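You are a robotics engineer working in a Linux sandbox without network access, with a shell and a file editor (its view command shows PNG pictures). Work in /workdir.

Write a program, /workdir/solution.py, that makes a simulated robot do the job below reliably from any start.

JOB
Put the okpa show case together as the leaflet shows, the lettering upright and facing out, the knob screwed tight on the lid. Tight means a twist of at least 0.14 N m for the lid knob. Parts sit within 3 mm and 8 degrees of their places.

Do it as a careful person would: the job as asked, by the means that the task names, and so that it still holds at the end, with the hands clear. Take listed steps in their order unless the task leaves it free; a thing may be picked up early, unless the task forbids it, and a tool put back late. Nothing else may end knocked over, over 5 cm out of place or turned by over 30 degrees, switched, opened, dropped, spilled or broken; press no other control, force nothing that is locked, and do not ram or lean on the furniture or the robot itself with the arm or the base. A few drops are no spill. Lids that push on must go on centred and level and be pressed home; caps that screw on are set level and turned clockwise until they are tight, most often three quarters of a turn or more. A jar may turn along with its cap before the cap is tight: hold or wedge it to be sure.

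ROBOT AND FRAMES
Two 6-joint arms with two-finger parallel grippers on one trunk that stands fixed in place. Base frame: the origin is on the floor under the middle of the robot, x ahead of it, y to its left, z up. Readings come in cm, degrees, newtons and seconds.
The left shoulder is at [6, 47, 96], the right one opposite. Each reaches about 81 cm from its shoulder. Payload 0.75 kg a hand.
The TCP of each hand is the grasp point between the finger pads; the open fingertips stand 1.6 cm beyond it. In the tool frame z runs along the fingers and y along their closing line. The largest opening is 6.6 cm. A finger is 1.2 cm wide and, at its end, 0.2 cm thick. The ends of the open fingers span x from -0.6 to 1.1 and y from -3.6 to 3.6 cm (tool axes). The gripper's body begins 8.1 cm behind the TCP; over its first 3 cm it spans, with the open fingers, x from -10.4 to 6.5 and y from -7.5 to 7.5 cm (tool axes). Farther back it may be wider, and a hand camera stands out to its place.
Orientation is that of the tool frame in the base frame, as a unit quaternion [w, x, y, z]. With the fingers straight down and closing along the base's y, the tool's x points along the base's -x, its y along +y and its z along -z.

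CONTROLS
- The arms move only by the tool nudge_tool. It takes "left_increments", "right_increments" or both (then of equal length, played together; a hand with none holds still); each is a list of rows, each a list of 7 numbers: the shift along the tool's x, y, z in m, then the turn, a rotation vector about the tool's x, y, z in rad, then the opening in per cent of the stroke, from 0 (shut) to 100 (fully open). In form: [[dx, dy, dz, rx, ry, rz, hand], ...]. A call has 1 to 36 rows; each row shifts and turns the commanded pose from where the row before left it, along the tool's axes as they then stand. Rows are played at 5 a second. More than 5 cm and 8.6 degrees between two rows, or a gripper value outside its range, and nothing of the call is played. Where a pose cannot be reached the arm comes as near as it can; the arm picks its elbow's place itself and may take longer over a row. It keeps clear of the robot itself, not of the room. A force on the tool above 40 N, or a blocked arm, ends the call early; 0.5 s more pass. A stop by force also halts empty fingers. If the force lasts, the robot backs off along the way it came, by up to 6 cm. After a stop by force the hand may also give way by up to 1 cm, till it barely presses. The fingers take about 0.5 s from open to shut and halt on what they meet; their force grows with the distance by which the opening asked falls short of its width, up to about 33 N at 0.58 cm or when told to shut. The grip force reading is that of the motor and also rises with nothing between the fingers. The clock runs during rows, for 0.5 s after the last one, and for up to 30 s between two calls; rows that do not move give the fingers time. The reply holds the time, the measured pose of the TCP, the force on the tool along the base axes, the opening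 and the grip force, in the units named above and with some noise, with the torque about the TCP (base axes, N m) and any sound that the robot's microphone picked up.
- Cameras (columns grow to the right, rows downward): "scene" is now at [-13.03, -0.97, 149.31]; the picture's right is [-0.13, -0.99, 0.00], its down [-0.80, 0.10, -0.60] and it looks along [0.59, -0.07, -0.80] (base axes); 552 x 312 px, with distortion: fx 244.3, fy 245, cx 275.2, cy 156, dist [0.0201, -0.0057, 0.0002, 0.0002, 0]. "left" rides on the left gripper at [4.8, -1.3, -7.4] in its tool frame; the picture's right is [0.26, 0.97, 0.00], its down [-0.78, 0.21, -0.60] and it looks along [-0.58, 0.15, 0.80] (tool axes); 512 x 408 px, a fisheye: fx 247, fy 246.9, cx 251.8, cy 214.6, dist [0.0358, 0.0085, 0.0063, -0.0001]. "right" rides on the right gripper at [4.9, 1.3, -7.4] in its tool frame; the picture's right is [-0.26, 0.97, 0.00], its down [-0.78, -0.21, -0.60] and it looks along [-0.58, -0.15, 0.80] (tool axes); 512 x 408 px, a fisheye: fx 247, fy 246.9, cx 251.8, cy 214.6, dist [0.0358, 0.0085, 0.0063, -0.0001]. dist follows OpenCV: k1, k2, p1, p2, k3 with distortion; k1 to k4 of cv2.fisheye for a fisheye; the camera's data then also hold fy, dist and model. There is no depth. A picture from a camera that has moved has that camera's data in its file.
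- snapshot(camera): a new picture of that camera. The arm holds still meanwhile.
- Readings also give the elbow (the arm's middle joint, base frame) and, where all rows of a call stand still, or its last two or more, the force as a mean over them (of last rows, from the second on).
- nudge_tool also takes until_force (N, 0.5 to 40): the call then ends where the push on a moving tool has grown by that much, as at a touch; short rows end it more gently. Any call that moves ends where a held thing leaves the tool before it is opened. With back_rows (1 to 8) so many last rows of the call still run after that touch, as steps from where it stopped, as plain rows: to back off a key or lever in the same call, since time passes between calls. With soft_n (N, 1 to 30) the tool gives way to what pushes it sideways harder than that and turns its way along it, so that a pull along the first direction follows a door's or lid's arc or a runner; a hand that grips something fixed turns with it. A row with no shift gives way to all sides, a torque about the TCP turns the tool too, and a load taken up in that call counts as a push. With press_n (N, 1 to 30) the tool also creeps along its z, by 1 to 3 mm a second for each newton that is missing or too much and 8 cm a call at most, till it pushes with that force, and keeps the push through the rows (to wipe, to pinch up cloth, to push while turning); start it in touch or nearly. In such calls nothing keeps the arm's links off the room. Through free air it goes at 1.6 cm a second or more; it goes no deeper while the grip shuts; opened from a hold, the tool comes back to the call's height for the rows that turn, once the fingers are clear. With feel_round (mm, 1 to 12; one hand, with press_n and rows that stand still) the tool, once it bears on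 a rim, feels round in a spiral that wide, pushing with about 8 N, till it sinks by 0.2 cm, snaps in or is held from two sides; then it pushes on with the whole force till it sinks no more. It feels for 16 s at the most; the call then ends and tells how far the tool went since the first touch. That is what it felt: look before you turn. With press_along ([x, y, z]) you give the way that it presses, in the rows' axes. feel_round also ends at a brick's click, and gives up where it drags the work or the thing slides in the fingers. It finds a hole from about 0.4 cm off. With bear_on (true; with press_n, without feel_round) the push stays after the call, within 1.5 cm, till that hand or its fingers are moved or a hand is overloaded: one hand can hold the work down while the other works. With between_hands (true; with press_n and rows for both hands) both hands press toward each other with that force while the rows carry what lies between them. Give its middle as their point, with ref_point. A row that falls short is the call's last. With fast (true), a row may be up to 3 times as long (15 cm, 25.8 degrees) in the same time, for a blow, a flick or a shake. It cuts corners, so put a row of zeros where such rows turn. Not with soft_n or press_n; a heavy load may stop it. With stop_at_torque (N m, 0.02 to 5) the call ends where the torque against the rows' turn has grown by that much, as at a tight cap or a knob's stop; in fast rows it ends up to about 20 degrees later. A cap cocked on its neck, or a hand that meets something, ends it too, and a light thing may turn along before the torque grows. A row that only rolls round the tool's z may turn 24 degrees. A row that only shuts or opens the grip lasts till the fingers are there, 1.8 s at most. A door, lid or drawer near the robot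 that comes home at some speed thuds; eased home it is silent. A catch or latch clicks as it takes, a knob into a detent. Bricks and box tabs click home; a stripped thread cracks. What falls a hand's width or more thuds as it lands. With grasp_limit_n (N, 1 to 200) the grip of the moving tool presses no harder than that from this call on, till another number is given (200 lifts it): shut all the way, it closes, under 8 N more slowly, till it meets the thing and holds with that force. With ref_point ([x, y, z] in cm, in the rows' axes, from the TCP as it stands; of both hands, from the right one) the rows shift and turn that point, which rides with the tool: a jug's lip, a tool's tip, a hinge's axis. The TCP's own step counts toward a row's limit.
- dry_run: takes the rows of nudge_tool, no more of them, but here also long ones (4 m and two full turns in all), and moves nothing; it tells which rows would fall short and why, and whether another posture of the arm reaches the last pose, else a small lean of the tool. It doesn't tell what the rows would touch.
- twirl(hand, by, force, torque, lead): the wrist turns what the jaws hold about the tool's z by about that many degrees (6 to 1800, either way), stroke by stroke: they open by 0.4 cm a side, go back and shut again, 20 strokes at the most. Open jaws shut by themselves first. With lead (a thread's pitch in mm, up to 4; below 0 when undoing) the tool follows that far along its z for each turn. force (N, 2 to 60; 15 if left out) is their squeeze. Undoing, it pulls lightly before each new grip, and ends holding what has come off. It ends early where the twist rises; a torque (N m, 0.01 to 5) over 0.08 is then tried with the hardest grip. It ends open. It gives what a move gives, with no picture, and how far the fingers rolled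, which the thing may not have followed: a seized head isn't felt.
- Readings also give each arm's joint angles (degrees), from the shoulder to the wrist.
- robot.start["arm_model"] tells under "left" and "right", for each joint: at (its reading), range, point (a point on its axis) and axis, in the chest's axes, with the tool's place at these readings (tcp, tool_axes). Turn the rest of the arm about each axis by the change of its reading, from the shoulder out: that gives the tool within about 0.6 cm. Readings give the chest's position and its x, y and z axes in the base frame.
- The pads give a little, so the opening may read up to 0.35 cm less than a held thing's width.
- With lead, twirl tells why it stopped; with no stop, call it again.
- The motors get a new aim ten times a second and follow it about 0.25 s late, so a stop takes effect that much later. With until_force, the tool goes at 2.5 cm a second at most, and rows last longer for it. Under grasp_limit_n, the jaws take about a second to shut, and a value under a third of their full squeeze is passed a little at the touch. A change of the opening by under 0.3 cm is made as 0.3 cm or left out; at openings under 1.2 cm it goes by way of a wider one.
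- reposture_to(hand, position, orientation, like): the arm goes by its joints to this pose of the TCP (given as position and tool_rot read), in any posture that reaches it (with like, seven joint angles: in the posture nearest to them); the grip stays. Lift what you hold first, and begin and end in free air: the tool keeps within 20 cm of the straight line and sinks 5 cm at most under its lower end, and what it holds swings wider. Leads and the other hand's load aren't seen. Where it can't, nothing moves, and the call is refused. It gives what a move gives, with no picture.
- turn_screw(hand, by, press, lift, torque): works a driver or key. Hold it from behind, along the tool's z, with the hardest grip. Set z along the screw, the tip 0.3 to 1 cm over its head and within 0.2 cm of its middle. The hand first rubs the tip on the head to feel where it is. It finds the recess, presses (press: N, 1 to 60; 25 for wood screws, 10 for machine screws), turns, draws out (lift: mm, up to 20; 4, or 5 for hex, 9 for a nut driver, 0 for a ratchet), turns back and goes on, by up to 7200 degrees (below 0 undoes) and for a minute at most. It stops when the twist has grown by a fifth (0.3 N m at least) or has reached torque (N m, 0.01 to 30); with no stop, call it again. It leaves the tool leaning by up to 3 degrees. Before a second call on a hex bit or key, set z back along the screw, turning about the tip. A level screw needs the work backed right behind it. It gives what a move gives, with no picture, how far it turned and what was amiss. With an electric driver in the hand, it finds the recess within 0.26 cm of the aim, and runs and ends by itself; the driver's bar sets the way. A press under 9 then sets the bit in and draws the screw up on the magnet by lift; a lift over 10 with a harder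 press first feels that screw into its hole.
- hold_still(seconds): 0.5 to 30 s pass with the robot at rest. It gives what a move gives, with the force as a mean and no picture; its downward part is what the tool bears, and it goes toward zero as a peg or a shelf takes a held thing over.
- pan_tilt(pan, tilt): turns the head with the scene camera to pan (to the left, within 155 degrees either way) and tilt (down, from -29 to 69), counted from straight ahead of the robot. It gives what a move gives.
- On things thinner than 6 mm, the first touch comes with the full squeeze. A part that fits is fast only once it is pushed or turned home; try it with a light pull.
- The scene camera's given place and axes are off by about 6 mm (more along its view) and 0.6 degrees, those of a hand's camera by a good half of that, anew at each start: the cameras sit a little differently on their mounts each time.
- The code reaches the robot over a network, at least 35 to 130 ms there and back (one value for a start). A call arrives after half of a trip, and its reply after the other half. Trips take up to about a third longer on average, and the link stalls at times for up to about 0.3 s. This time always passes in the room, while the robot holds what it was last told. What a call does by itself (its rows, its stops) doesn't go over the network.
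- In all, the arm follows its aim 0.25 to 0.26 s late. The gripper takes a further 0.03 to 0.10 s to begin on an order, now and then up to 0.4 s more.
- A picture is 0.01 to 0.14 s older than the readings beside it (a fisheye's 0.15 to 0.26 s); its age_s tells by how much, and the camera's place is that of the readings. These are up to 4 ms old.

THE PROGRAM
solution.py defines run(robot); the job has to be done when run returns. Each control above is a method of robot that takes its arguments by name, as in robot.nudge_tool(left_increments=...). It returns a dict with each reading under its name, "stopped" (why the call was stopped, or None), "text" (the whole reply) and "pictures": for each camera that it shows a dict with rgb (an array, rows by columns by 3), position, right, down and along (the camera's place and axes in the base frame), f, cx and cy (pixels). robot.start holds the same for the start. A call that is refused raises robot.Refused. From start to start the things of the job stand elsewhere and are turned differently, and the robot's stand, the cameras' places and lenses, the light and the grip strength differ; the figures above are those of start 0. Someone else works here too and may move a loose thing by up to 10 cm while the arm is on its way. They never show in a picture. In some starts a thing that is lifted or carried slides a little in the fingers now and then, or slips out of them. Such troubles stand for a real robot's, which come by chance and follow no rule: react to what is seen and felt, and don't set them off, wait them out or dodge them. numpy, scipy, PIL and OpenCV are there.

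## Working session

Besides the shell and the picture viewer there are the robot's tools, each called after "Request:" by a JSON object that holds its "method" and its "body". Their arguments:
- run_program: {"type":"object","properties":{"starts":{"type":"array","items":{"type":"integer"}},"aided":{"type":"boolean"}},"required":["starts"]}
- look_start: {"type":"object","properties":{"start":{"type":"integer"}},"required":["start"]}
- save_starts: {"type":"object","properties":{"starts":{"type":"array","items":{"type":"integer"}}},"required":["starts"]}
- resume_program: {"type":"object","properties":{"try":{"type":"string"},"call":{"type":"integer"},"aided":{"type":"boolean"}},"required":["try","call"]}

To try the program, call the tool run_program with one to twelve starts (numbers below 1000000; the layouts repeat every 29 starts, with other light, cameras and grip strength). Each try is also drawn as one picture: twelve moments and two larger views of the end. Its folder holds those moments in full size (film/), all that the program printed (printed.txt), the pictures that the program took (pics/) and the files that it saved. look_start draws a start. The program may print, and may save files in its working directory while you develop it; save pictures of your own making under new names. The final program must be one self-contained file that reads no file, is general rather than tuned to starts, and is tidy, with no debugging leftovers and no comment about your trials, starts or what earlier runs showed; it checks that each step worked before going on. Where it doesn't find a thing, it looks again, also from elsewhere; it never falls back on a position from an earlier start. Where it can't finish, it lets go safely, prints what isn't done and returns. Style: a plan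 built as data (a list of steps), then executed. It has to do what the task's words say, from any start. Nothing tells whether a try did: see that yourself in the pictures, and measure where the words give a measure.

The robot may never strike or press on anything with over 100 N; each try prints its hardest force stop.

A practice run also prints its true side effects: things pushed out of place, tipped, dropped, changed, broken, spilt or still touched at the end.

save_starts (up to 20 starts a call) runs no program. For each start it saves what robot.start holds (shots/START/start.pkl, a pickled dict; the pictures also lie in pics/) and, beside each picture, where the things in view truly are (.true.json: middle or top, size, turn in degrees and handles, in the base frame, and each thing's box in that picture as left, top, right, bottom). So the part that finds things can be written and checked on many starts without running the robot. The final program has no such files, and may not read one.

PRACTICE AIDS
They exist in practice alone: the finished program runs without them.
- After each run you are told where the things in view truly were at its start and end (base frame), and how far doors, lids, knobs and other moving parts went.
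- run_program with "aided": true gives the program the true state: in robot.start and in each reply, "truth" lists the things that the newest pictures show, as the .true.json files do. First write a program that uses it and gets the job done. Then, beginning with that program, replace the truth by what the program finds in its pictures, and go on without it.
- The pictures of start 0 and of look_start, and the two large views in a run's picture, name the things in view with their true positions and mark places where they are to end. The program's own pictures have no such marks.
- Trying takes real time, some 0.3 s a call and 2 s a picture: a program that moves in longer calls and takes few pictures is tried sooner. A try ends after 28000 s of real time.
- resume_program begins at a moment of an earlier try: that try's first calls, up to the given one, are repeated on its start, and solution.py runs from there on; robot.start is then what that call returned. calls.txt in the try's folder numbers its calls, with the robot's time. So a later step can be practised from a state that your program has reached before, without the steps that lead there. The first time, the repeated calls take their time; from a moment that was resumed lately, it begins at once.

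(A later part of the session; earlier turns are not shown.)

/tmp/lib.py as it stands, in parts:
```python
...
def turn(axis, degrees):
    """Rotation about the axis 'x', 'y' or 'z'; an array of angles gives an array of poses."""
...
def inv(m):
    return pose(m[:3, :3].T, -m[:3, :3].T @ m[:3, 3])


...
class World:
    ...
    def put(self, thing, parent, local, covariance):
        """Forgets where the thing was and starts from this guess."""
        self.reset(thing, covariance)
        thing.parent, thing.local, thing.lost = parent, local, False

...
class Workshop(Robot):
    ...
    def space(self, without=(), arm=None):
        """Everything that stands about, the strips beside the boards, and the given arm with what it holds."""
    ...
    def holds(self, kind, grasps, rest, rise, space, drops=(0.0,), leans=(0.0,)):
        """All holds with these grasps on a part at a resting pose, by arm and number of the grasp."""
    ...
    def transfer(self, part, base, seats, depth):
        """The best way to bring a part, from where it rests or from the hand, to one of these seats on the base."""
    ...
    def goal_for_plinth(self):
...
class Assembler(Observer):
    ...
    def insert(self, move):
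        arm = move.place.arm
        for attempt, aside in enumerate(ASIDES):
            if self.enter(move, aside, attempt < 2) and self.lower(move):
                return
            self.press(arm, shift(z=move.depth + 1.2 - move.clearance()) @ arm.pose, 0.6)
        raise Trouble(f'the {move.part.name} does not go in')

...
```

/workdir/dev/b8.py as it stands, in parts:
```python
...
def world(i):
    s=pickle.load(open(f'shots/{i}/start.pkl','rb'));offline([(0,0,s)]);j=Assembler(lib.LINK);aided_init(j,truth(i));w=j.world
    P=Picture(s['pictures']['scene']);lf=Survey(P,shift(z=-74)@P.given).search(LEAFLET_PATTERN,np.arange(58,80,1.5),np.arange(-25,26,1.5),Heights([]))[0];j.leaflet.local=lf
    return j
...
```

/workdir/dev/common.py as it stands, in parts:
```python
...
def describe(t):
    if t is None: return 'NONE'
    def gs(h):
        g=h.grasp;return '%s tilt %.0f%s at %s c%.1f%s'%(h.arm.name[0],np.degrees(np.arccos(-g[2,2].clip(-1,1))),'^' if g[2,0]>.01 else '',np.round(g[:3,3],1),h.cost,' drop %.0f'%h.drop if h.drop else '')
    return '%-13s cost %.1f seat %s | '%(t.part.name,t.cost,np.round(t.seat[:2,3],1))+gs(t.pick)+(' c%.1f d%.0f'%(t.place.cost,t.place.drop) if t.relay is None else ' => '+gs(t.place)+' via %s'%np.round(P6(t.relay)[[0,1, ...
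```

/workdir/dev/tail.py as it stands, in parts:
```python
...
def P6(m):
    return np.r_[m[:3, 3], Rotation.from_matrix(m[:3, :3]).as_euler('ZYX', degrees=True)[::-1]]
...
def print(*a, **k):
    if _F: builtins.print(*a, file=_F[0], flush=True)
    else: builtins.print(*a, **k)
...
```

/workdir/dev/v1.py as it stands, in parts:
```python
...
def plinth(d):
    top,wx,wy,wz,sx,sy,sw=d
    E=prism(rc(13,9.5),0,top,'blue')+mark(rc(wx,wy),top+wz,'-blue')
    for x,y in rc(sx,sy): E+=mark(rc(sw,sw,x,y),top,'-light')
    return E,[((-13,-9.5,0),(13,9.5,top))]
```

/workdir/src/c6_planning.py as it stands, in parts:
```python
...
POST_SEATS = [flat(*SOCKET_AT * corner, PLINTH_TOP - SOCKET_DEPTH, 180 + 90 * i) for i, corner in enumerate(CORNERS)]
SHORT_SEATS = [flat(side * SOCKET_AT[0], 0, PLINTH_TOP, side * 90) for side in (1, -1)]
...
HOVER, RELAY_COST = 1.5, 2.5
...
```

```bash
cd /workdir && cat src/c9_skills.py
```

```text
# ----------------------------------------------------------------------------------------- handling

ASIDES = [(0, 0), (0, 0), (0, 0.15), (0, -0.15), (0.15, 0), (-0.15, 0), (0, 0)]
TIGHT = 0.25


class Assembler(Observer):
    """The skills: fetching, handing over, setting in and screwing."""

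    def holding(self, arm, part):
        return abs(arm.opening - part.kind.width + 0.08) < min(0.45, part.kind.width / 2)

    def approach(self, part, way):
        """Brings the open fingers round a part, looking as they near it; a pane shows only by what it stands in."""
        arm, expected = way.arm, part.pose
        arm.grip = 100 * part.kind.opening / STROKE
        for move, share in ((self.travel, 1), (self.glide, 0.4)):
            move(arm, way.tool(part.pose) @ exp(share * log(way.exit)))
            seen = self.regard(arm, part)
            if share == 1 and not (part.held or part in seen or (part.parent in seen and part not in self.posts)):
                self.miss(part)
            if np.any(np.greater(apart(expected, part.pose), (2, 15))):
                raise Trouble(f'the {part.name} is not placed as it seemed')
        for _ in range(4):
            distance, angle = apart(arm.pose, way.tool(part.pose))
            if distance < 0.2 and angle < 1.2:
                break
            self.glide(arm, way.tool(part.pose), 0.8)
        print('  at grasp', D6(way.tool(part.pose), arm.pose), S6(self.world.doubt(arm, part)))  # DEV

    def grab(self, part, way):
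        arm, kind = way.arm, part.kind
        self.approach(part, way)
        self.set_grip(arm, 0)
        if not self.holding(arm, part):
            opening = arm.opening
            self.release(arm, kind.opening, way.exit)
            raise Trouble(f'the fingers shut to {opening:.2f} cm on the {part.name}')
        self.world.attach(part, arm)
        self.world.loosen(part, seen_from(inv(part.local), spread(0.04, 0.5, 0.04, 3, 0.7, 3)))
        squared = np.diag([0, 0.03 ** -2, 0, np.radians(kind.give) ** -2, 0, np.radians(kind.give) ** -2])
        self.world.fuse(arm, part, way.grasp, squared)
        arm.held, part.alternatives = part, []

    def release(self, arm, width, way):
        self.set_grip(arm, width)
        arm.held = None
        self.glide(arm, arm.pose @ way)

    def recheck(self, arm, viewers, doubt=1.0):
        """Makes sure that the part is still in hand and measures anew how it sits there; returns what was seen."""
        part = arm.held
        if not self.holding(arm, part):
            raise Trouble(f'the {part.name} has slipped out')
        before = part.local  # DEV
        self.world.loosen(part, seen_from(inv(part.local), spread(0.1, 0.01, 0.15, part.kind.give, 1.5, 0.3) * doubt ** 2))
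        seen = [thing for viewer in viewers for thing in self.regard(viewer, part)]
        print('  in hand moved', D6(inv(before), inv(part.local)), S6(self.world.doubt(arm, part)), arm.opening)  # DEV
        return seen

    def as_planned(self, way):
        part = way.arm.held
        distance, angle = apart(way.grasp, inv(part.local))
        if distance > 0.9 or angle > 7:
            raise Trouble(f'the {part.name} has shifted in the fingers')

    def fetch(self, part, way):
        """Takes a part and lifts it clear; one that slides and stays in its stand is let go again."""
        arm, parent = way.arm, part.parent
        self.grab(part, way)
        start, local = part.pose, inv(parent.pose) @ part.pose
        if parent is self.table and not part.fallen:
            part.origin = parent, local
        self.glide(arm, raised(arm, shift(z=part.rise + 1) @ arm.pose, 2.5), 0.5)
        self.recheck(arm, [arm])
        lifted = (part.pose - start)[2, 3]
        if lifted < part.rise + 0.2:
            self.press(arm, shift(z=-lifted) @ arm.pose)
            self.world.put(part, parent, local, IN_STAND)
            self.release(arm, part.kind.opening, way.exit)
            raise Trouble(f'the {part.name} did not come free')
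        self.as_planned(way)

    def hand_over(self, move):
        part, giver, taker = move.part, move.pick.arm, move.place.arm
        self.travel(giver, move.relay @ inv(part.local))
        self.recheck(giver, [giver])
        if not self.behold(taker, part):
            self.behold(taker, part, anew=True)
        self.as_planned(move.pick)
        self.grab(part, replace(move.place, exit=PARTING))
        self.release(giver, part.kind.opening, PARTING)
        self.recheck(taker, self.arms)

    def bring(self, move):
        """Holds the part over its seat, with the other hand's camera on the spot."""
        part, arm, seat = move.part, move.place.arm, move.base.pose @ move.seat
        helper = self.other(arm)
        self.travel(arm, raised(arm, move.tool(move.depth + HOVER), 2.0))
        busy = [move.tool(height) @ way for height in (0, move.depth / 2, move.depth) for way in (np.eye(4), move.place.exit)]
        for anew in (False, True):
            self.watch(helper, apply(seat, part.kind.sights), busy, seat[:3, 1] if part in self.panes else None, anew)
            seen = self.recheck(arm, (arm, helper), 2.0)
            if part in seen and move.base in seen + [self.table]:
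                break
        if move.base not in seen + [self.table]:
            self.miss(move.base)

    def enter(self, move, aside, strict):
        """Lines the part up while it comes down, then dips it; tells whether it went in or met the rim."""
        arm, depth = move.place.arm, move.depth
        helper, offset = self.other(arm), shift(*(move.base.pose @ move.seat)[:3, :2] @ np.array(aside))
        self.glide(arm, offset @ move.tool(depth + 1.0), 0.4)
        self.recheck(arm, (arm, helper), 0.7)
        self.as_planned(move.place)
        for height in (0.7, 0.5, 0.35, 0.3, 0.3):
            self.glide(arm, offset @ move.tool(depth + height), 0.3)
            self.regard(arm, move.part)
            print('   line', D6(move.base.pose @ move.seat, move.part.pose))  # DEV
            if height < 0.6 and move.beside(aside) < 0.12:
                break
        for dip, due in [(1.2, 0.25)] if depth < 1 else [(0.9, 0.25), (1.8, 1.0)]:
            self.sink(arm, move.height() - depth + dip)
            print('  felt', D6(move.base.pose @ move.seat, move.part.pose), '%.2f' % (move.height() - depth), arm.force)  # DEV
            if move.height() > depth - due:
                return False
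        self.world.loosen(arm, arm.stray / 4)
        self.recheck(arm, [helper], 1.5)
        print('  dip', D6(move.base.pose @ move.seat, move.part.pose), '%.2f %.2f' % (move.beside(), move.height() - depth), arm.force)  # DEV
        return move.height() < depth - 0.8 if depth > 1 else move.height() < depth - 0.4 or not strict

    def lower(self, move):
        """Takes a part that has entered down to its seat; tells whether it got there."""
        arm, drop = move.place.arm, move.place.drop
        for height in [height for height in (10, 7.5, 5, 2.5) if drop < height < move.depth] + [drop - 0.7]:
            self.press(arm, move.tool(height), 0.6)
            print('  down', height, D6(move.base.pose @ move.seat, move.part.pose), arm.force)  # DEV
            if move.depth > 1 and move.height() > max(height, 0) + 0.9:
                return False
        return True

    def insert(self, move):
        arm = move.place.arm
        for attempt, aside in enumerate(ASIDES):
            if self.enter(move, aside, attempt < 2) and self.lower(move):
                return
            self.press(arm, shift(z=move.depth + 1.2 - move.clearance()) @ arm.pose, 0.6)
        raise Trouble(f'the {move.part.name} does not go in')

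    def confirm(self, move):
        """Looks whether a part that was let go sits in its seat."""
        part, arm = move.part, move.place.arm
        part.alternatives = [shift(z=height) for height in (0.8, 1.7, 2.7, 4) if height < move.depth + 0.5]
        seen = any([part in self.regard(viewer, part) for viewer in (self.other(arm), arm)])
        seen = seen or any(self.behold(viewer, part, True) for viewer in (self.other(arm), arm))
        print('  left', seen, D6(move.seat, part.local), S6(self.world.doubt(part, move.base)))  # DEV
        part.alternatives, part.fallen, part.rise = [], False, max(move.depth - move.clearance(), 0.5)
        if not seen:
            self.lose(part)
            raise Trouble(f'the {part.name} is not to be seen in its place')
        if max(move.beside(), move.height()) > 0.45:
            raise Trouble(f'the {part.name} does not sit right')

    def carry_out(self, move):
        part, arm = move.part, move.place.arm
        print(describe(move))  # DEV
        if not part.held:
            part.tried[move.pick.grasp.tobytes()] += 0.5
            self.fetch(part, move.pick)
        if move.relay is not None:
            self.hand_over(move)
        self.bring(move)
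        try:
            self.insert(move)
            self.press(arm, arm.pose)
        except Trouble:
            self.take(self.link.hold_still(seconds=1))
            if self.holding(arm, part):
                raise
        self.world.put(part, move.base, move.seat, spread(0.12, 0.12, 0.3, 1.2, 1.2, 1.5))
        self.release(arm, part.kind.opening, move.place.exit)
        self.confirm(move)

    def set_back(self, part):
        """Returns the part in hand to where it was taken from."""
        parent, local = part.origin
        move = self.transfer(part, parent, [local @ turn('z', angle) for angle in ((0, 90, 180, 270) if part in self.posts else (0,))],
                             part.kind.stand_depth)
        if move is None:
            raise Trouble(f'no way to set the {part.name} back')
        self.carry_out(move)

    def choose(self, parts, base, seats):
        """The handiest transfer of one of these parts; a fallen post may go in with either end first."""
        options = []
        for part in parts:
            for local in [part.local] + [part.local @ POST_FLIP] * (part.fallen and not part.held):
                before, part.local = part.local, local
                options.append((self.transfer(part, base, seats, part.kind.seat_depth), local))
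                part.local = before
        move, local = min((option for option in options if option[0]), key=lambda option: option[0].cost, default=(None, None))
        if move is not None and move.part.fallen and not move.part.held:
            self.world.put(move.part, move.part.parent, local, spread(0.2, 0.2, 0.3, 1, 1, 1))
        return move

    def fit(self, parts, base, places, turns):
        """Builds one of these parts into the free place that is farthest from where they are kept."""
        loose = [part for part in parts if part.seat is None]
        if base in self.wanted or not any(part.held for part in loose):
            self.survey()
        self.require(base, *loose)
        loose = [part for part in loose if part.held or part.parent is base] or loose
        for part in [part for part in loose if part.alternatives]:
            self.examine(part)
        free = [place for place in places if all(part.seat is None or part.parent is not base or apart(place, part.seat)[0] > 1 for part in self.parts)]
        keeper = shoulder(1 if parts is self.posts else -1)
        place = max(free, key=lambda place: np.linalg.norm((base.pose @ place)[:3, 3] - keeper))
        move = self.choose(loose, base, [place @ turn('z', angle) for angle in turns])
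        if move is None:
            if loose[0].held:
                self.set_back(loose[0])
            raise Trouble(f'no way to bring the {loose[0].name} to its place')
        self.carry_out(move)
        self.build_in(move)

    def build_in(self, move):
        part = move.part
        part.seat = move.seat
        self.patterns.pop(part, None)
        if part in self.posts + self.panes:
            self.world.put(part, move.base, move.seat, np.zeros((6, 6)))
        else:
            self.world.put(part, move.base, move.seat, spread(0.1, 0.1, 0.03, 0.1, 0.1, 0.5))
            self.patterns.pop(self.plinth, None)
        if part in self.posts:
            self.plinth.shape = replace(self.plinth.shape, edges=self.plinth.shape.edges + [edge.moved(move.seat) for edge in part.shape.edges])

    def tighten(self):
        """Twirls the knob until the wrist meets the tight torque twice in a row."""
        knob, stops = self.knob, 0
        ways = self.holds(knob.kind, upright(knob.kind.grasps), knob.pose, 0, self.space([knob])).values()
        if not ways:
            raise Trouble('the knob is out of reach from above')
        way = min(ways, key=lambda way: way.cost + abs(way.arm.posture(way.tool(knob.pose))[5] - 20 * way.arm.side) / 100)
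        for _ in range(12):
            self.approach(knob, way)
            reply = self.take(self.link.twirl(hand=way.arm.name, by=450, torque=TIGHT, lead=1.0))
            print('twirl', reply['stopped'], reply.get('fingers rolled'), reply.get('strokes'), tr(self.link, knob))  # DEV
            way.arm.anchor()
            self.release(way.arm, STROKE, way.exit)
            self.world.loosen(knob, spread(0.02, 0.02, 0.12, 0, 0, 0))
            self.world.loosen(self.plinth, spread(0.2, 0.2, 0, 0, 0, 2))
            self.regard(way.arm, knob)
            print('screwed', P6(knob.local), P6(self.plinth.pose))  # DEV
            stops = stops + 1 if 'torque asked for' in (reply['stopped'] or '') else 0
            if stops == 2:
                return
        raise Trouble('the knob does not get tight')

    def socket_grips(self):
        """For each arm a tool pose, in the plinth's frame, with the shut fingers' tip at the mouth of a socket."""
        space, options = self.space([self.plinth]), {}
        for arm, corner in itertools.product(self.arms, CORNERS):
            mouth = self.plinth.pose @ shift(*SOCKET_AT * corner, PLINTH_TOP)
            toward = heading(pose(np.c_[mouth[:3, 3] - shoulder(arm.side), Y, Z]))
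            for tilt, swing in itertools.product(range(10, 41, 5), (0, -20, 20)):
                tool = shift(*mouth[:3, 3]) @ pointing(toward + swing, tilt) @ shift(-0.35, 0, -1.56)
                postures = [arm.posture(shift(z=height) @ tool) for height in (-1, 5)]
                cost = strain(arm, postures).max() + (tilt / 25) ** 2 + abs(swing) / 100
                if stretch(shift(z=5) @ tool, arm.side) < REACH and space.room(arm, postures, 0).min() > 0:
                    options.setdefault(arm, []).append((cost, corner, tool))
        pairs = sorted(itertools.product(*[options.get(arm, []) for arm in self.arms]), key=lambda pair: pair[0][0] + pair[1][0])
        for (_, corner, left), (_, other, right) in pairs:
            if corner != other and Space(gripper_boxes(left, 0)).hand_room([right], 0)[0] > 3:
                return {self.left: inv(self.plinth.pose) @ left, self.right: inv(self.plinth.pose) @ right}
        raise Trouble('the plinth is out of reach')

    def draw_plinth(self):
        """Slides the plinth, with a fingertip of each hand in a socket, to where both arms reach all of its seats."""
        if self.wanted:
            self.survey()
        plinth, goal = self.plinth, self.goal_for_plinth()
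        if np.all(np.less(apart(plinth.pose, goal), (1.5, 4))):
            return
        grips = self.socket_grips()
        for arm, grip in grips.items():
            arm.grip = 0.0
            self.travel(arm, shift(z=5) @ plinth.pose @ grip)
            for height in (1.5, 0.6):
                if plinth not in self.regard(arm):
                    self.miss(plinth)
                self.glide(arm, shift(z=height) @ plinth.pose @ grip, 0.6)
        for arm, grip in grips.items():
            self.press(arm, plinth.pose @ grip @ shift(z=1.1))
        tips = {arm: apply(inv(plinth.pose) @ arm.pose, [0.35, 0, 1]) for arm in grips}
        self.play({arm: arm.aims([arm.posture(shift(*apply(at, tip) - apply(plinth.pose, tip)) @ arm.pose)
                                  for at in between(plinth.pose, goal, 0.8, 2)]) for arm, tip in tips.items()})
        self.world.put(plinth, self.table, inv(self.table.pose) @ goal, RESTING)
        self.follow({arm: arm.line(shift(z=4) @ arm.pose @ shift(z=-2)) for arm in grips})
        if not any([plinth in self.regard(arm) for arm in grips]):
            self.miss(plinth)
        print('plinth', P6(goal), P6(plinth.pose))  # DEV
        if not np.all(np.less(apart(plinth.pose, goal), (2, 6))):
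            raise Trouble('the plinth did not follow the fingers')

    def lose(self, part):
        part.parent, part.local, part.lost, part.rise = self.table, np.eye(4), True, part.kind.stand_depth
        self.wanted.add(part)

    def recover(self):
        """After a trouble: notes what has been dropped, and draws empty hands back from what they are close to."""
        self.take(self.link.hold_still(seconds=1))
        for arm in self.arms:
            self.world.loosen(arm, arm.stray)
            if arm.held and not self.holding(arm, arm.held):
                self.lose(arm.held)
                arm.held = None
            if arm.held is None and self.space().room(arm, [arm.joints], arm.opening)[0] < 1:
                self.press(arm, raised(arm, arm.pose @ shift(z=-3), 3), 0.8)

    def withdraw(self):
        """Lets go of what is in hand, back in its stand or else set down, and takes the hands clear."""
        for arm in self.arms:
            if arm.held:
                with contextlib.suppress(Trouble):
                    self.set_back(arm.held)
        for arm in self.arms:
            if arm.held:
                part = arm.held
                self.press(arm, shift(z=-self.space([part]).drop(apply(part.pose, part.shape.points()))) @ arm.pose, 0.8)
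                self.world.attach(part, self.table)
                self.release(arm, part.kind.opening, PARTING)
        for arm in self.arms:
            self.park(arm)


# ----------------------------------------------------------------------------------------- the plan

@dataclass
class Step:
    task: str
    action: callable
    arguments: tuple = ()
    attempts: int = 9


def plan(job):
    plinth, either_way = job.plinth, (0, 180)
    return [Step('find the parts', job.scout, attempts=3),
            Step('draw the plinth within reach', job.draw_plinth, attempts=4),
            *[Step(f'stand post {n} in the plinth', job.fit, (job.posts, plinth, POST_SEATS, (0,))) for n in (1, 2, 3, 4)],
            *[Step(f'slide in short pane {n}', job.fit, (job.short_panes, plinth, SHORT_SEATS, either_way)) for n in (1, 2)],
            Step('slide in the plain long pane', job.fit, ([job.plain], plinth, LONG_SEATS, either_way)),
            Step('slide in the lettered pane, lettering outward', job.fit, ([job.lettered], plinth, LONG_SEATS, (0,))),
            Step('set the top frame on the posts', job.fit, ([job.frame], plinth, [FRAME_SEAT], either_way)),
            Step('lay the lid in the frame', job.fit, ([job.lid], job.frame, [LID_SEAT], either_way)),
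            Step('set the knob on the stud', job.fit, ([job.knob], job.lid, [KNOB_SEAT], range(0, 360, 72))),
            Step('screw the knob tight', job.tighten, attempts=3)]


def execute(job, step):
    """Tries a step until its own checks pass; tells whether they did."""
    for _ in range(step.attempts):
        try:
            step.action(*step.arguments)
            done(job, step)  # DEV
            return True
        except (Trouble, job.link.Refused) as trouble:
            print(f'{step.task}: {trouble}')
            troubled(job, step, trouble)  # DEV
            job.recover()
    return False


def run(robot):
    job = Assembler(robot)
    steps = plan(job)
    while steps and execute(job, steps[0]):
        steps.pop(0)
    try:
        job.withdraw()
    except (Trouble, robot.Refused) as trouble:
        print(f'take the hands clear: {trouble}')
    print('Not done: ' + '; '.join(step.task for step in steps) if steps else 'The show case is together.')
```

```bash
cd /workdir && cat dev/common.py dev/tail.py dev/b8.py dev/off.py; cat dev/lv.py dev/calls.py dev/tru.py dev/tw.py
```

```text
def truths(o):
    out=[]
    for t in o.get('truth') or []:
        if 'size' in t and not any(u['name']==t['name'] and u['centre']==t['centre'] for u in out): out.append(t)
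    return out
def aided_things(r):
    w=r.world;T=truths(r.link.start);table=Thing(w,'table',None,shift(0,0,74),spread(.001,.001,.05,.01,.01,.01))
    out={}
    def add(n,t,sh,yaw=0): out[n]=Thing(w,n,table,flat(*t['centre'][:2],t['foot_top_z'][0]-74,t['yaw']+yaw),spread(.05,.05,.05,.05,.05,.4),sh)
    g=lambda n:[t for t in T if t['name']==n]
    for n,k,sh in(('plinth','show case plinth',plinth_shape()),('frame','top frame',frame_shape()),('lid','show case lid',lid_shape()),('knob','lid knob',knob_shape()),('front','lettered pane',pane_shape(LONG_PANE)),('back','long plain pane',pane_shape(LONG_PANE))):
        if g(k): add(n,g(k)[0],sh)
    for i,t in enumerate(sorted(g('corner post'),key=lambda t:t['centre'][1])): add(f'post{i}',t,post_shape())
    for i,t in enumerate(sorted(g('short pane'),key=lambda t:t['centre'][0])): add(f'short{i}',t,pane_shape(SHORT_PANE))
    out['table']=table
    return out
def jgo(r,arm,*tools):
    for t in tools: assert stretch(t,arm.side)<59.8,(stretch(t,arm.side),P6(t))
    r.follow({arm:paced([inverse(arm.read,arm.side)]+[arm.posture(t) for t in tools],arm.side)})
def at(x,y,z,az=0,tilt=0,roll=0): return shift(x,y,z)@pointing(az,tilt,roll)
def settle(r,arm,goal,n=3,tol=.12):
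    for i in range(n):
        d=D6(goal,arm.pose)
        if np.linalg.norm(d[:3])<tol and np.linalg.norm(d[3:])<.6: break
        r.glide(arm,goal,.7)
    print('  settle',arm.name,i,D6(goal,arm.pose))
def r2(d): d=np.radians(d);return np.array([[np.cos(d),-np.sin(d)],[np.sin(d),np.cos(d)]])
def aided_init(j,T,tight=False):
    g=lambda n:[t for t in T if t['name']==n];w=j.world;cov=spread(.1,.1,.02,.03,.03,.6)
    ps=sorted(g('corner post'),key=lambda t:t['centre'][1]);ya=ps[0]['yaw']
    L=np.mean([p['centre'][:2] for p in ps],0)-r2(ya)@[12.55,1.5];w.put(j.boards[0],j.table,flat(*L,0,ya),cov)
    p=g('lettered pane')[0];yb=p['yaw']+90;R=np.array(p['centre'][:2])-r2(yb)@[3.6,0];w.put(j.boards[1],j.table,flat(*R,0,yb),cov)
    for n,x in(('show case plinth',j.plinth),('top frame',j.frame),('show case lid',j.lid),('lid knob',j.knob)):
        t=g(n)[0];w.put(x,j.table,flat(*t['centre'][:2],t['foot_top_z'][0]-74,t['yaw']),cov)
    w.put(j.leaflet,j.table,flat((L[0]+R[0])/2+21,(L[1]+R[1])/2,0,0),cov)
def describe(t):
    if t is None: return 'NONE'
    def gs(h):
        g=h.grasp;return '%s tilt %.0f%s at %s c%.1f%s'%(h.arm.name[0],np.degrees(np.arccos(-g[2,2].clip(-1,1))),'^' if g[2,0]>.01 else '',np.round(g[:3,3],1),h.cost,' drop %.0f'%h.drop if h.drop else '')
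    return '%-13s cost %.1f seat %s | '%(t.part.name,t.cost,np.round(t.seat[:2,3],1))+gs(t.pick)+(' c%.1f d%.0f'%(t.place.cost,t.place.drop) if t.relay is None else ' => '+gs(t.place)+' via %s'%np.round(P6(t.relay)[[0,1,5]]))


# ---- development harness
import pickle, time, os, traceback
np.set_printoptions(precision=2, suppress=True, linewidth=190)
class Logged:
    def __init__(s, r):
        s.r = r; s.start = r.start; s.Refused = r.Refused; s.log = [('start', {}, r.start)]; s.truth = {}; s.note(r.start)
    def note(s, o):
        s.last = o
        for t in o.get('truth') or []: pass
    def __getattr__(s, n):
        def f(**k):
            o = getattr(s.r, n)(**k); s.log.append((n, k, o)); s.note(o)
            odd = [l for l in o['text'].split('\n') if not l.startswith(('t:', 'left_', 'right_', 'chest', 'head')) and 'allow a turn' not in l]
            if odd and n != 'snapshot' and VERBOSE: print('  !!', len(s.log) - 1, n, o['stopped'], odd)
            return o
        return f
VERBOSE = True
SEEN = []
def _seen(self, picture, camera, thing, result):
    n = len(LINK.log) - 1
    if result is None:
        SEEN.append((n, camera.name, thing.name, None, None, False)); return
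    SEEN.append((n, camera.name, thing.name, picture.project(apply(inv(result.camera), result.probe.point)), result.found, result.good))
    if VERBOSE > 1 or not result.good: print('   see', n, camera.name[0], thing.name, '%.2f %d' % (result.share, result.found.sum()), result.good)
def _jumped(self, camera, thing, jump, best):
    print('   wide', len(LINK.log) - 1, camera.name[0], thing.name, 'same' if jump is thing.local else 'JUMP', '%.2f' % best.share, D6(thing.pose, camera.pose @ inv(best.camera)))
World.seen, World.jumped = _seen, _jumped
def P6(m):
    return np.r_[m[:3, 3], Rotation.from_matrix(m[:3, :3]).as_euler('ZYX', degrees=True)[::-1]]
def D6(a, b):
    c = log(inv(a) @ b); return np.r_[c[:3], np.degrees(c[3:])]
def S6(c):
    return np.sqrt(np.diag(c)) * [1, 1, 1, 57.3, 57.3, 57.3]
import builtins
_F = []
def print(*a, **k):
    if _F: builtins.print(*a, file=_F[0], flush=True)
    else: builtins.print(*a, **k)
_run = run
def run(robot):
    global LINK
    _F.append(open('dev.txt', 'w'))
    LINK = Logged(robot)
    try: globals().get('main', _run)(LINK)
    except Exception as e: print(traceback.format_exc()); builtins.print(len(LINK.log) - 1, repr(e)[:150])
    finally: pickle.dump(dict(log=LINK.log, seen=SEEN), open('log.pkl', 'wb'))
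def done(job, step):
    print('DONE', len(LINK.log) - 1, step.task, 'cpu %.0f' % time.process_time())
    for p in job.parts:
        if p.seat is not None and not hasattr(p, 'told'): p.told = 1; print('  truth', tr(LINK, p), P6(p.pose))
    checkpoint(job)
def troubled(job, step, trouble):
    print('TROUBLE', len(LINK.log) - 1, [f.name for f in traceback.extract_tb(trouble.__traceback__)][1:])
    builtins.print(len(LINK.log) - 1, step.task[:22], '-', str(trouble)[:70])
    checkpoint(job)

import sys, io, types
class _U(pickle.Unpickler):
    def find_class(s, m, n): return globals()[n] if m == 'sol' else super().find_class(m, n)
def checkpoint(j):
    mod = sys.modules.setdefault('sol', types.ModuleType('sol'))
    for n, c in list(globals().items()):
        if isinstance(c, type) and c.__module__ in (__name__, 'sol'): c.__module__ = 'sol'; setattr(mod, n, c)
    link, j.link = j.link, None
    n = len(link.log) - 1 + getattr(j, 'base_call', 0)
    pickle.dump(j, open(f'state{n}.pkl', 'wb')); j.link = link
    pass
def restore(link, blob, n):
    import base64, zlib
    j = _U(io.BytesIO(zlib.decompress(base64.b85decode(blob)))).load(); j.link = link; j.base_call = n
    return j
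"""offline planner per layout"""
import sys,time;sys.path.insert(0,'/workdir/dev')
from off import *
from layouts import truth
def world(i):
    s=pickle.load(open(f'shots/{i}/start.pkl','rb'));offline([(0,0,s)]);j=Assembler(lib.LINK);aided_init(j,truth(i));w=j.world
    P=Picture(s['pictures']['scene']);lf=Survey(P,shift(z=-74)@P.given).search(LEAFLET_PATTERN,np.arange(58,80,1.5),np.arange(-25,26,1.5),Heights([]))[0];j.leaflet.local=lf
    return j
if __name__=='__main__':
  for i in map(int,sys.argv[1:]):
    t0=time.time();j=world(i)
    g=j.goal_for_plinth();print('==',i,P6(j.leaflet.pose)[[0,1,5]],P6(g)[[0,1,5]],end=' ');j.plinth.local=inv(j.table.pose)@g
    j.survey=lambda:None
    def carry(t):
        if os.environ.get('V'): print('\n  ',describe(t),end='')
        else: print('%s%.1f%s%s'%(t.part.name[0],t.cost,'R' if t.relay is not None else '','!' if 'pane' in t.part.name and min(t.pick.grasp[2,3],t.place.grasp[2,3])>10.5 else ''),end=' ')
    j.carry_out=carry
    for st in plan(j)[2:-1]:
        try: st.action(*st.arguments)
        except Trouble as e: print('NONE',end=' ')
    H=j.holds(j.knob.kind,upright(j.knob.kind.grasps),j.knob.pose,0,j.space([j.knob]))
    print('screw',{a.name[0]:round(float(min([h.cost for k,h in H.items() if k[0] is a],default=99)),1) for a in j.arms},' t %.0f'%(time.time()-t0),flush=True)
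"""offline helpers: exec the development build and walk a log"""
import glob,pickle,sys,os
os.chdir('/workdir');sys.path.insert(0,'/workdir/dev')
_src=''.join(open(f).read() for f in sorted(glob.glob('src/c*.py'))+['dev/common.py','dev/tail.py'])
open('/tmp/lib.py','w').write(_src);sys.path.insert(0,'/tmp')
import lib
from lib import *
from builtins import print
from sheet import sheet
def load(run):
    return pickle.load(open(glob.glob(f'/workdir/runs/{int(run):03d}_*')[0]+'/log.pkl','rb'))['log']
class Fake:
    Refused=Exception
    def __init__(s,start): s.start=start;s.log=[0]
def offline(log):
    lib.LINK=Fake(log[0][2]);lib.VERBOSE=0;World.seen=World.jumped=lambda *a:None
    return Robot(lib.LINK)
def overlay(pic,C,shape,solids=(),scale=2,box=None,col=(0,255,0),img=None,spacing=3):
    if img is None: img=cv2.resize(pic.rgb.astype(np.uint8),None,fx=scale,fy=scale,interpolation=cv2.INTER_CUBIC)
    p=probes(shape,C,pic,solids,spacing)
    if p is not None:
        for u in (pic.project(apply(inv(C),p.point))+.5)*scale-.5: cv2.circle(img,(int(u[0]+.5),int(u[1]+.5)),0 if scale<3 else 1,col,-1)
    return img
def dims(make,d,views,its=8,sd=.15,verbose=True):
    """views: (picture, C, cov, other solids)"""
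    d=np.array(d,float);d0=d.copy()
    for it in range(its):
        H=np.eye(len(d))/sd**2;g=-(d-d0)/sd**2;sh=make(d);st=[];out=[]
        for pic,C,cov,sol in views:
            so=sol+[box_planes(*b) for b in sh.screens]
            m=match(pic,sh,C,cov,so)
            if m is None or m.count<10: out.append(None);continue
            out.append(m);p=m.probe;px,n,offs,G,L=scan(pic,m.camera,p,3);e,q=nearest_edges(offs,G,L)
            t=np.array([np.linalg.norm(x-sh.edges[k].start)/np.linalg.norm(sh.edges[k].end-sh.edges[k].start) for x,k in zip(p.point,p.edge)])
            def pr(s,x):
                P=np.array([s.edges[k].start*(1-u)+s.edges[k].end*u for k,u in zip(p.edge,t)]);return (pic.project(apply(inv(m.camera@exp(x)),P))*n).sum(1)
            b=pr(sh,np.zeros(6));Jd=np.array([pr(make(d+1e-4*v),np.zeros(6))-b for v in np.eye(len(d))]).T/1e-4;Jc=np.array([pr(sh,1e-5*v)-b for v in np.eye(6)]).T/1e-5
            w=np.minimum(1,8/np.bincount(p.edge)[p.edge])*q**2/(1+(e/(1.5 if it<3 else .7))**2)**2/.3**2;pri=np.linalg.inv(cov)
            Hc=Jc.T@(Jc*w[:,None])+pri;Xc=Jc.T@(Jd*w[:,None])
            H+=Jd.T@(Jd*w[:,None])-Xc.T@np.linalg.solve(Hc,Xc);g+=Jd.T@(w*e)-Xc.T@np.linalg.solve(Hc,Jc.T@(w*e)-pri@log(inv(C)@m.camera))
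            st.append((m.share,np.sqrt(np.mean(e[m.found]**2))))
        d=d+np.linalg.solve(H,g)
        if verbose and it in(0,its-2,its-1): print(np.round(d,3).tolist(),np.mean(st,0),len(st))
    print(' sd',np.round(np.sqrt(np.diag(np.linalg.inv(H))),3).tolist());return d,out
"""lv.py RUN cols scale [-o] call[:x0,y0,x1,y1] ...  (hand pictures turned by 180)"""
import sys,pickle,cv2,numpy as np; sys.path.insert(0,'/workdir/dev')
from sheet import sheet
import glob
run=sys.argv[1]
if not run.startswith('runs'): run=glob.glob(f'/workdir/runs/{int(run):03d}_*')[0]
D=pickle.load(open(run+'/log.pkl','rb'));log=D['log']
args=sys.argv[4:];ov='-o' in args;args=[a for a in args if a!='-o']
if not args: print([(i,k['camera'][0]) for i,(n,k,o) in enumerate(log) if n=='snapshot']);sys.exit()
ims=[];sc=float(sys.argv[3])
for a in args:
    i,_,box=a.partition(':');i=int(i);n,k,o=log[i];cam=k['camera'];im=o['pictures'][cam]['rgb'].copy();H,W=im.shape[:2]
    if cam!='scene': im=im[::-1,::-1].copy()
    x0,y0,x1,y1=map(int,box.split(',')) if box else (0,0,W,H)
    s=sc if not box else sc*512/(x1-x0)
    im=cv2.resize(im[y0:y1,x0:x1],None,fx=s,fy=s,interpolation=cv2.INTER_CUBIC if s>1 else cv2.INTER_AREA)
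    if ov:
        for m,c,t,uv,f,good in D['seen']:
            if m==i and uv is not None:
                if cam!='scene': uv=np.array([W-1,H-1])-uv
                for u,g in zip((uv-[x0,y0]+.5)*s-.5,f): cv2.circle(im,(int(u[0]+.5),int(u[1]+.5)),1,((0,255,0) if good else (255,255,0)) if g else (255,0,0),-1)
    cv2.putText(im,f'{i}{cam[0]}',(3,14),0,.5,(255,255,0));ims.append(im)
sheet(ims,'/workdir/pics/a.png',int(sys.argv[2]),1)
import sys,pickle,glob,numpy as np
run=glob.glob(f'/workdir/runs/{int(sys.argv[1]):03d}_*{sys.argv[2]}')[0];log=pickle.load(open(run+'/log.pkl','rb'))['log']
for i in range(int(sys.argv[3]),min(int(sys.argv[4])+1,len(log))):
    n,k,o=log[i]
    if n=='snapshot': print(i,'snap',k['camera']);continue
    s=f"{i} {n[:6]} t{o['t']:.0f} "
    for a in('left','right'):
        m=len(k.get(a+'_increments',[]))
        if m or k.get('hand')==a: s+=f"{a[0]}{m} p{np.round(o[a+'_position'],1).tolist()} f{o[a+'_contact_force']} tq{o[a+'_ft_torque']} o{o[a+'_opening']} g{o[a+'_gripper_force']} "
    print(s,[l[:150] for l in o['text'].split('\n') if not l.startswith(('t:','left_','right_','chest','head')) and 'allow a turn' not in l] or '')
"""tru.py RUN start from to name..."""
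import sys,pickle,glob
log=pickle.load(open(glob.glob(f'/workdir/runs/{int(sys.argv[1]):03d}_start{sys.argv[2]}')[0]+'/log.pkl','rb'))['log']
last=None
for i in range(int(sys.argv[3]),min(int(sys.argv[4])+1,len(log))):
    n,k,o=log[i]
    if n!='snapshot': continue
    T=[];[T.append(t) for t in o.get('truth') or [] if 'size' in t and any(a in t['name'] for a in sys.argv[5:]) and not any(u['centre']==t['centre'] for u in T)]
    s=' | '.join(f"{t['name'].split()[-1][:3]} {t['centre']} {t['yaw']:.0f} {t['tilt']}" for t in sorted(T,key=lambda t:(t['name'],round(t['centre'][0]/3),t['centre'][1])))
    if s!=last: print(i,s)
    last=s
import sys,pickle,glob
for s in sys.argv[2:]:
    log=pickle.load(open(glob.glob(f'runs/{int(sys.argv[1]):03d}_start{s}')[0]+'/log.pkl','rb'))['log']
    for i,(n,k,o) in enumerate(log):
        if n=='twirl':
            h=k['hand'];print(s,i,k,'t',o['t'],o['stopped'],o[h+'_position'],o[h+'_ft_torque'],o[h+'_opening'],o[h+'_joint angles'][-1],[l for l in o['text'].split('\n') if not l.startswith(('t:','left_','right_','chest','head'))],[k for k in o if not k.startswith(('left','right'))])
            print('     ',[{k:v for k,v in u.items() if k not in('box','size')} for u in o.get('truth') or [] if 'knob' in u['name']][:1])
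```

```bash
cd /workdir && export OMP_NUM_THREADS=1 && V=1 timeout 550 python3 dev/b8.py 8; cat dev/layouts.py
```

```text
== 8 [69.7  5.5 -3.5] [ 42.39 -10.   180.  ] 
   post          cost 7.8 seat [-11.5   8. ] | l tilt 50 at [-0.  -0.8 12.9] c0.9 => r tilt 50 at [0.  0.8 8.1] c0.0 via [  30.   -9. -160.]
   post          cost 2.1 seat [11.5  8. ] | l tilt 40 at [ 0.   0.  12.3] c0.8 c0.3 d0
   post          cost 2.1 seat [-11.5  -8. ] | l tilt 50 at [ 0.   0.  10.5] c0.0 c0.6 d0
   post          cost 0.2 seat [11.5 -8. ] | l tilt 20 at [ 0.   0.  10.5] c0.0 c0.0 d0NONE NONE 
   plain pane    cost 2.2 seat [ 0. -8.] | r tilt 20 at [ 3.   0.  11.3] c0.6 c0.3 d0
   lettered pane cost 1.1 seat [0. 8.] | r tilt 0 at [ 0.   0.  11.3] c0.3 c0.0 d0
   top frame     cost 1.4 seat [0. 0.] | l tilt 20 at [-3.1  8.   2. ] c0.5 c0.2 d0
   lid           cost 0.0 seat [0. 0.] | r tilt 0 at [-0.1 -0.2  3.1] c0.0 c0.0 d0NONE screw {'l': 99.0, 'r': 99.0}  t 81
import json,numpy as np
def truth(i):
    T={}
    for c in ['scene','left','right']:
        for t in json.load(open(f'/workdir/shots/{i}/pics/000_{c}.true.json'))['things']: T.setdefault((t['name'],tuple(t['centre'])),t)
    return list(T.values())
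def r2(d): d=np.radians(d);return np.array([[np.cos(d),-np.sin(d)],[np.sin(d),np.cos(d)]])
def layout(i):
    T=truth(i);g=lambda n:[t for t in T if t['name']==n]
    ps=sorted(g('corner post'),key=lambda t:-t['centre'][1]);ya=ps[3]['yaw']
    L=np.mean([p['centre'][:2] for p in ps],0)-r2(ya)@[12.55,1.5]
    p=g('lettered pane')[0];yb=p['yaw']+90;R=np.array(p['centre'][:2])-r2(yb)@[3.6,0]
    pl=g('show case plinth')[0]
    return dict(L=(L,ya),R=(R,yb),P=(np.array(pl['centre'][:2]),pl['yaw']),edge=28 if L[0]>45.5 else 23)
```

View /workdir/start0/pics/000_scene.png

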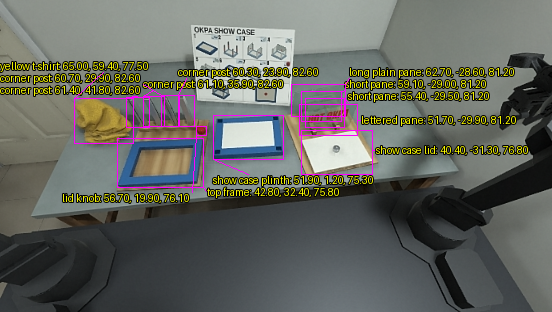

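```bash
cd /workdir && export OMP_NUM_THREADS=1 && cat > dev/b9.py <<'EOF'
import sys,time;sys.path.insert(0,'/workdir/dev')
from b8 import *
import cProfile,pstats
j=world(8)
for b in j.boards: print(P6(b.pose))
print(P6(j.plinth.pose),P6(j.leaflet.pose))
g=j.goal_for_plinth();j.plinth.local=inv(j.table.pose)@g;print(P6(g))
for p,s in zip(j.posts,POST_SEATS):
    j.world.put(p,j.plinth,s,np.zeros((6,6)));p.seat=s
part=j.short_panes[0];kind=part.kind;space=j.space([part])
pr=cProfile.Profile();pr.enable()
picks=j.holds(kind,kind.grasps,part.pose,part.rise+1,space,leans=kind.leans)
print('picks',len(kind.grasps),len(picks),[(k[0].name[0],round(h.cost,1),np.round(h.grasp[:3,3],1).tolist()) for k,h in sorted(picks.items(),key=lambda x:x[1].cost)[:5]])
for seat in SHORT_SEATS:
    pl=j.holds(kind,kind.grasps,g@seat,kind.seat_depth+HOVER,space,kind.drops)
    print('places',P6(g@seat),len(pl),[(k[0].name[0],round(h.cost,1),np.round(h.grasp[:3,3],1).tolist()) for k,h in sorted(pl.items(),key=lambda x:x[1].cost)[:5]])
pr.disable();pstats.Stats(pr).sort_stats('cumtime').print_stats(14)
EOF
python3 dev/b9.py; git -C /workdir status 2>/dev/null | head -3; grep -n "def hold" -A28 src_v1/c6_planning.py
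```

```text
[48.01 26.64 74.    0.    0.   -2.  ]
[ 47.1  -36.11  74.     0.     0.    -3.  ]
[ 49.1  -4.5  74.    0.    0.  180. ] [69.7  5.5 74.   0.   0.  -3.5]
[ 42.39 -10.    74.     0.     0.   180.  ]
picks 274 70 [('r', np.float64(0.3), [0.0, 0.0, 11.3]), ('r', np.float64(0.3), [1.5, 0.0, 11.3]), ('r', np.float64(0.3), [4.5, 0.0, 11.3]), ('r', np.float64(0.3), [-1.5, 0.0, 11.3]), ('r', np.float64(0.3), [0.0, 0.0, 11.3])]
places [ 30.89 -10.    76.6    0.     0.   -90.  ] 277 [('l', np.float64(0.0), [0.0, 0.0, 11.3]), ('r', np.float64(0.0), [0.0, 0.0, 9.6]), ('r', np.float64(0.0), [0.0, 0.0, 9.6]), ('r', np.float64(0.0), [0.0, 0.0, 9.6]), ('r', np.float64(0.0), [0.0, 0.0, 9.6])]
places [ 53.89 -10.    76.6    0.     0.    90.  ] 46 [('r', np.float64(0.3), [0.0, 0.0, 11.3]), ('r', np.float64(0.4), [1.5, 0.0, 11.3]), ('r', np.float64(0.5), [-1.5, 0.0, 11.3]), ('r', np.float64(0.5), [-1.5, 0.0, 9.6]), ('r', np.float64(0.5), [-4.5, 0.0, 11.3])]
         3737343 function calls (3737329 primitive calls) in 5.068 seconds

   Ordered by: cumulative time
   List reduced from 193 to 14 due to restriction <14>

   ncalls  tottime  percall  cumtime  percall filename:lineno(function)
        3    0.006    0.002    5.066    1.689 /tmp/lib.py:1413(holds)
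     2122    0.056    0.000    5.060    0.002 /tmp/lib.py:1070(hold)
     1427    0.013    0.000    3.750    0.003 /tmp/lib.py:909(room)
     3271    0.948    0.000    3.282    0.001 /tmp/lib.py:888(distance)
     1844    0.010    0.000    2.417    0.001 /tmp/lib.py:905(hand_room)
   282840    0.962    0.000    0.962    0.000 {method 'reduce' of 'numpy.ufunc' objects}
   129488    0.610    0.000    0.803    0.000 /tmp/lib.py:57(apply)
     4962    0.019    0.000    0.636    0.000 /tmp/lib.py:619(posture)
     4962    0.133    0.000    0.527    0.000 /tmp/lib.py:161(inverse)
    20617    0.011    0.000    0.442    0.000 {method 'max' of 'numpy.ndarray' objects}
    26997    0.189    0.000    0.400    0.000 /tmp/lib.py:43(turn)
     1427    0.050    0.000    0.285    0.000 /tmp/lib.py:137(links)


205:def hold(arm, kind, grasp, rest, rise, space, drops=(0.0,), lean=np.eye(4)):
206-    """The hold with this grasp on a part that rests at this pose and has to rise so far, or None."""
207-    rest = rest @ lean
208-    if stretch(shift(z=rise) @ rest @ grasp, arm.side) > REACH + 1.3:
209-        return None
210-    itself = Space([(rest, box) for box in kind.shape.boxes])
211-    for drop in drops:
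212-        tool = shift(z=drop) @ rest @ grasp
213-        postures = [arm.posture(shift(z=height) @ rest @ grasp) for height in np.linspace(drop, rise, 4)]
214-        cost = strain(arm, postures).max()
215-        if not np.isfinite(cost) or np.ptp(postures, axis=0).max() > 60:
216-            return None
217-        room = space.room(arm, postures, kind.opening).min()
218-        for way in EXITS if room > 0 else ():
219-            out = [arm.posture(tool @ way), arm.posture(between(tool, tool @ way, 2.5)[0])]
220-            if (np.isfinite(strain(arm, out)).all() and np.abs(out[0] - postures[0]).max() < 45
221-                    and space.room(arm, out, kind.opening).min() > 0 and itself.hand_room([tool @ way], kind.width)[0] > 1.2):
222-                cost = max(cost, strain(arm, out).max()) + 0.35 * drop + 0.6 * max(0.0, 1 - room) + apart(lean, np.eye(4))[1] / 3
223-                return Hold(arm, grasp, cost, way, drop, lean)
224-    return None
225-
226-
227-def sharing(kind, grasp):
228-    """Which of a kind's grasps leave room for a hand with this one, also as either of them backs off."""
229-    grasps, opening = np.array([other for other, _ in kind.grasps]), kind.opening
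230-    here, backed = (Space(gripper_boxes(grasp @ way, opening)) for way in (np.eye(4), EXITS[0]))
231-    return np.min([here.hand_room(grasps, opening), here.hand_room(grasps @ EXITS[0], opening), backed.hand_room(grasps, opening)], 0) > 0.8
232-
233-
```

```bash
cd /workdir && export OMP_NUM_THREADS=1 && cat >> dev/b9.py <<'EOF'
for seat in SHORT_SEATS:
  for part in j.short_panes:
    print(describe(j.transfer(part,j.plinth,[seat@turn('z',a) for a in (0,180)],part.kind.seat_depth)))
print([ (k[1],np.round(h.grasp[:3,3],1).tolist(),round(np.degrees(np.arccos(-h.grasp[2,2])))) for k,h in picks.items() if k[0].name=='right'])
print([ (k[1],np.round(h.grasp[:3,3],1).tolist(),round(np.degrees(np.arccos(-h.grasp[2,2])))) for k,h in pl.items() if k[0].name=='right'])
EOF
sed -i 's/^pr.disable.*/pr.disable()/' dev/b9.py; python3 dev/b9.py 2>&1 | tail -8 | cut -c1-1500
```

```text
places [ 30.89 -10.    76.6    0.     0.   -90.  ] 277 [('l', np.float64(0.0), [0.0, 0.0, 11.3]), ('r', np.float64(0.0), [0.0, 0.0, 9.6]), ('r', np.float64(0.0), [0.0, 0.0, 9.6]), ('r', np.float64(0.0), [0.0, 0.0, 9.6]), ('r', np.float64(0.0), [0.0, 0.0, 9.6])]
places [ 53.89 -10.    76.6    0.     0.    90.  ] 46 [('r', np.float64(0.3), [0.0, 0.0, 11.3]), ('r', np.float64(0.4), [1.5, 0.0, 11.3]), ('r', np.float64(0.5), [-1.5, 0.0, 11.3]), ('r', np.float64(0.5), [-1.5, 0.0, 9.6]), ('r', np.float64(0.5), [-4.5, 0.0, 11.3])]
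short pane    cost 1.1 seat [11.5  0. ] | r tilt 0 at [ 0.   0.  11.3] c0.3 c0.0 d0
short pane    cost 1.1 seat [11.5  0. ] | r tilt 0 at [ 0.   0.  11.3] c0.3 c0.0 d0
NONE
NONE
[(124, [0.0, 0.0, 11.3], 0), (125, [0.0, 0.0, 11.3], 10), (126, [0.0, 0.0, 11.3], 10), (127, [0.0, 0.0, 11.3], 20), (128, [0.0, 0.0, 11.3], 20), (134, [0.0, 0.0, 11.3], 0), (135, [0.0, 0.0, 11.3], 10), (136, [0.0, 0.0, 11.3], 10), (137, [0.0, 0.0, 11.3], 20), (138, [0.0, 0.0, 11.3], 20), (144, [1.5, 0.0, 11.3], 0), (145, [1.5, 0.0, 11.3], 10), (146, [1.5, 0.0, 11.3], 10), (147, [1.5, 0.0, 11.3], 20), (148, [1.5, 0.0, 11.3], 20), (153, [1.5, 0.0, 11.3], 0), (154, [1.5, 0.0, 11.3], 10), (155, [1.5, 0.0, 11.3], 10), (156, [1.5, 0.0, 11.3], 20), (157, [1.5, 0.0, 11.3], 20), (166, [-1.5, 0.0, 11.3], 0), (167, [-1.5, 0.0, 11.3], 10), (168, [-1.5, 0.0, 11.3], 10), (169, [-1.5, 0.0, 11.3], 20), (170, [-1.5, 0.0, 11.3], 20), (179, [-1.5, 0.0, 11.3], 0), (180, [-1.5, 0.0, 11.3], 10), (181, [-1.5, 0.0, 11.3], 10), (182, [-1.5, 0.0, 11.3], 20), (183, [-1.5, 0.0, 11.3], 20), (188, [3.0, 0.0, 11.3], 0), (189, [3.0, 0.0, 11.3], 10), (190, [3.0, 0.0, 11.3], 10), (191, [3.0, 0.0, 11.3], 20), (192, [3.0, 0.0, 11.3], 20), (197, [3.0, 0.0, 11.3], 0), (198, [3.0, 0.0, 11.3], 10), (199, [3.0, 0.0, 11.3], 10), (200, [3.0, 0.0, 11.3], 20), (201, [3.0, 0.0, 11.3], 20), (210, [-3.0, 0.0, 11.3], 0), (211, [-3.0, 0.0, 11.3], 10), (212, [-3.0, 0.0, 11.3], 10), (213, [-3.0, 0.0, 11.3], 20), (214, [-3.0, 0.0, 11.3], 20), (223, [-3.0, 0.0, 11.3], 0), (224, [-3.0, 0.0, 11.3], 10), (225, [-3.0, 0.0, 11.3], 10), (226, [-3.0, 0.0, 11.3], 20), (227, [-3.0, 0.0, 11.3], 20), (232, [4.5, 0.0, 11.3], 0), (233, [4.5,
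[(5, [0.0, 0.0, 9.6], 30), (6, [0.0, 0.0, 9.6], 40), (19, [1.5, 0.0, 9.6], 40), (37, [-1.5, 0.0, 9.6], 30), (38, [-1.5, 0.0, 9.6], 30), (39, [-1.5, 0.0, 9.6], 40), (55, [3.0, 0.0, 9.6], 40), (74, [-3.0, 0.0, 9.6], 30), (75, [-3.0, 0.0, 9.6], 30), (76, [-3.0, 0.0, 9.6], 40), (77, [-3.0, 0.0, 9.6], 40), (78, [-3.0, 0.0, 9.6], 50), (80, [-3.0, 0.0, 9.6], 60), (109, [-4.5, 0.0, 9.6], 20), (110, [-4.5, 0.0, 9.6], 20), (111, [-4.5, 0.0, 9.6], 30), (112, [-4.5, 0.0, 9.6], 30), (113, [-4.5, 0.0, 9.6], 40), (114, [-4.5, 0.0, 9.6], 40), (115, [-4.5, 0.0, 9.6], 50), (131, [0.0, 0.0, 11.3], 40), (132, [0.0, 0.0, 11.3], 50), (151, [1.5, 0.0, 11.3], 40), (152, [1.5, 0.0, 11.3], 50), (171, [-1.5, 0.0, 11.3], 30), (172, [-1.5, 0.0, 11.3], 30), (173, [-1.5, 0.0, 11.3], 40), (174, [-1.5, 0.0, 11.3], 40), (175, [-1.5, 0.0, 11.3], 50), (176, [-1.5, 0.0, 11.3], 50), (195, [3.0, 0.0, 11.3], 40), (196, [3.0, 0.0, 11.3], 50), (215, [-3.0, 0.0, 11.3], 30), (216, [-3.0, 0.0, 11.3], 30), (217, [-3.0, 0.0, 11.3], 40), (218, [-3.0, 0.0, 11.3], 40), (219, [-3.0, 0.0, 11.3], 50), (220, [-3.0, 0.0, 11.3], 50), (221, [-3.0, 0.0, 11.3], 60), (258, [-4.5, 0.0, 11.3], 30), (259, [-4.5, 0.0, 11.3], 30), (260, [-4.5, 0.0, 11.3], 40), (261, [-4.5, 0.0, 11.3], 40), (262, [-4.5, 0.0, 11.3], 50), (263, [-4.5, 0.0, 11.3], 50), (264, [-4.5, 0.0, 11.3], 60)]
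```

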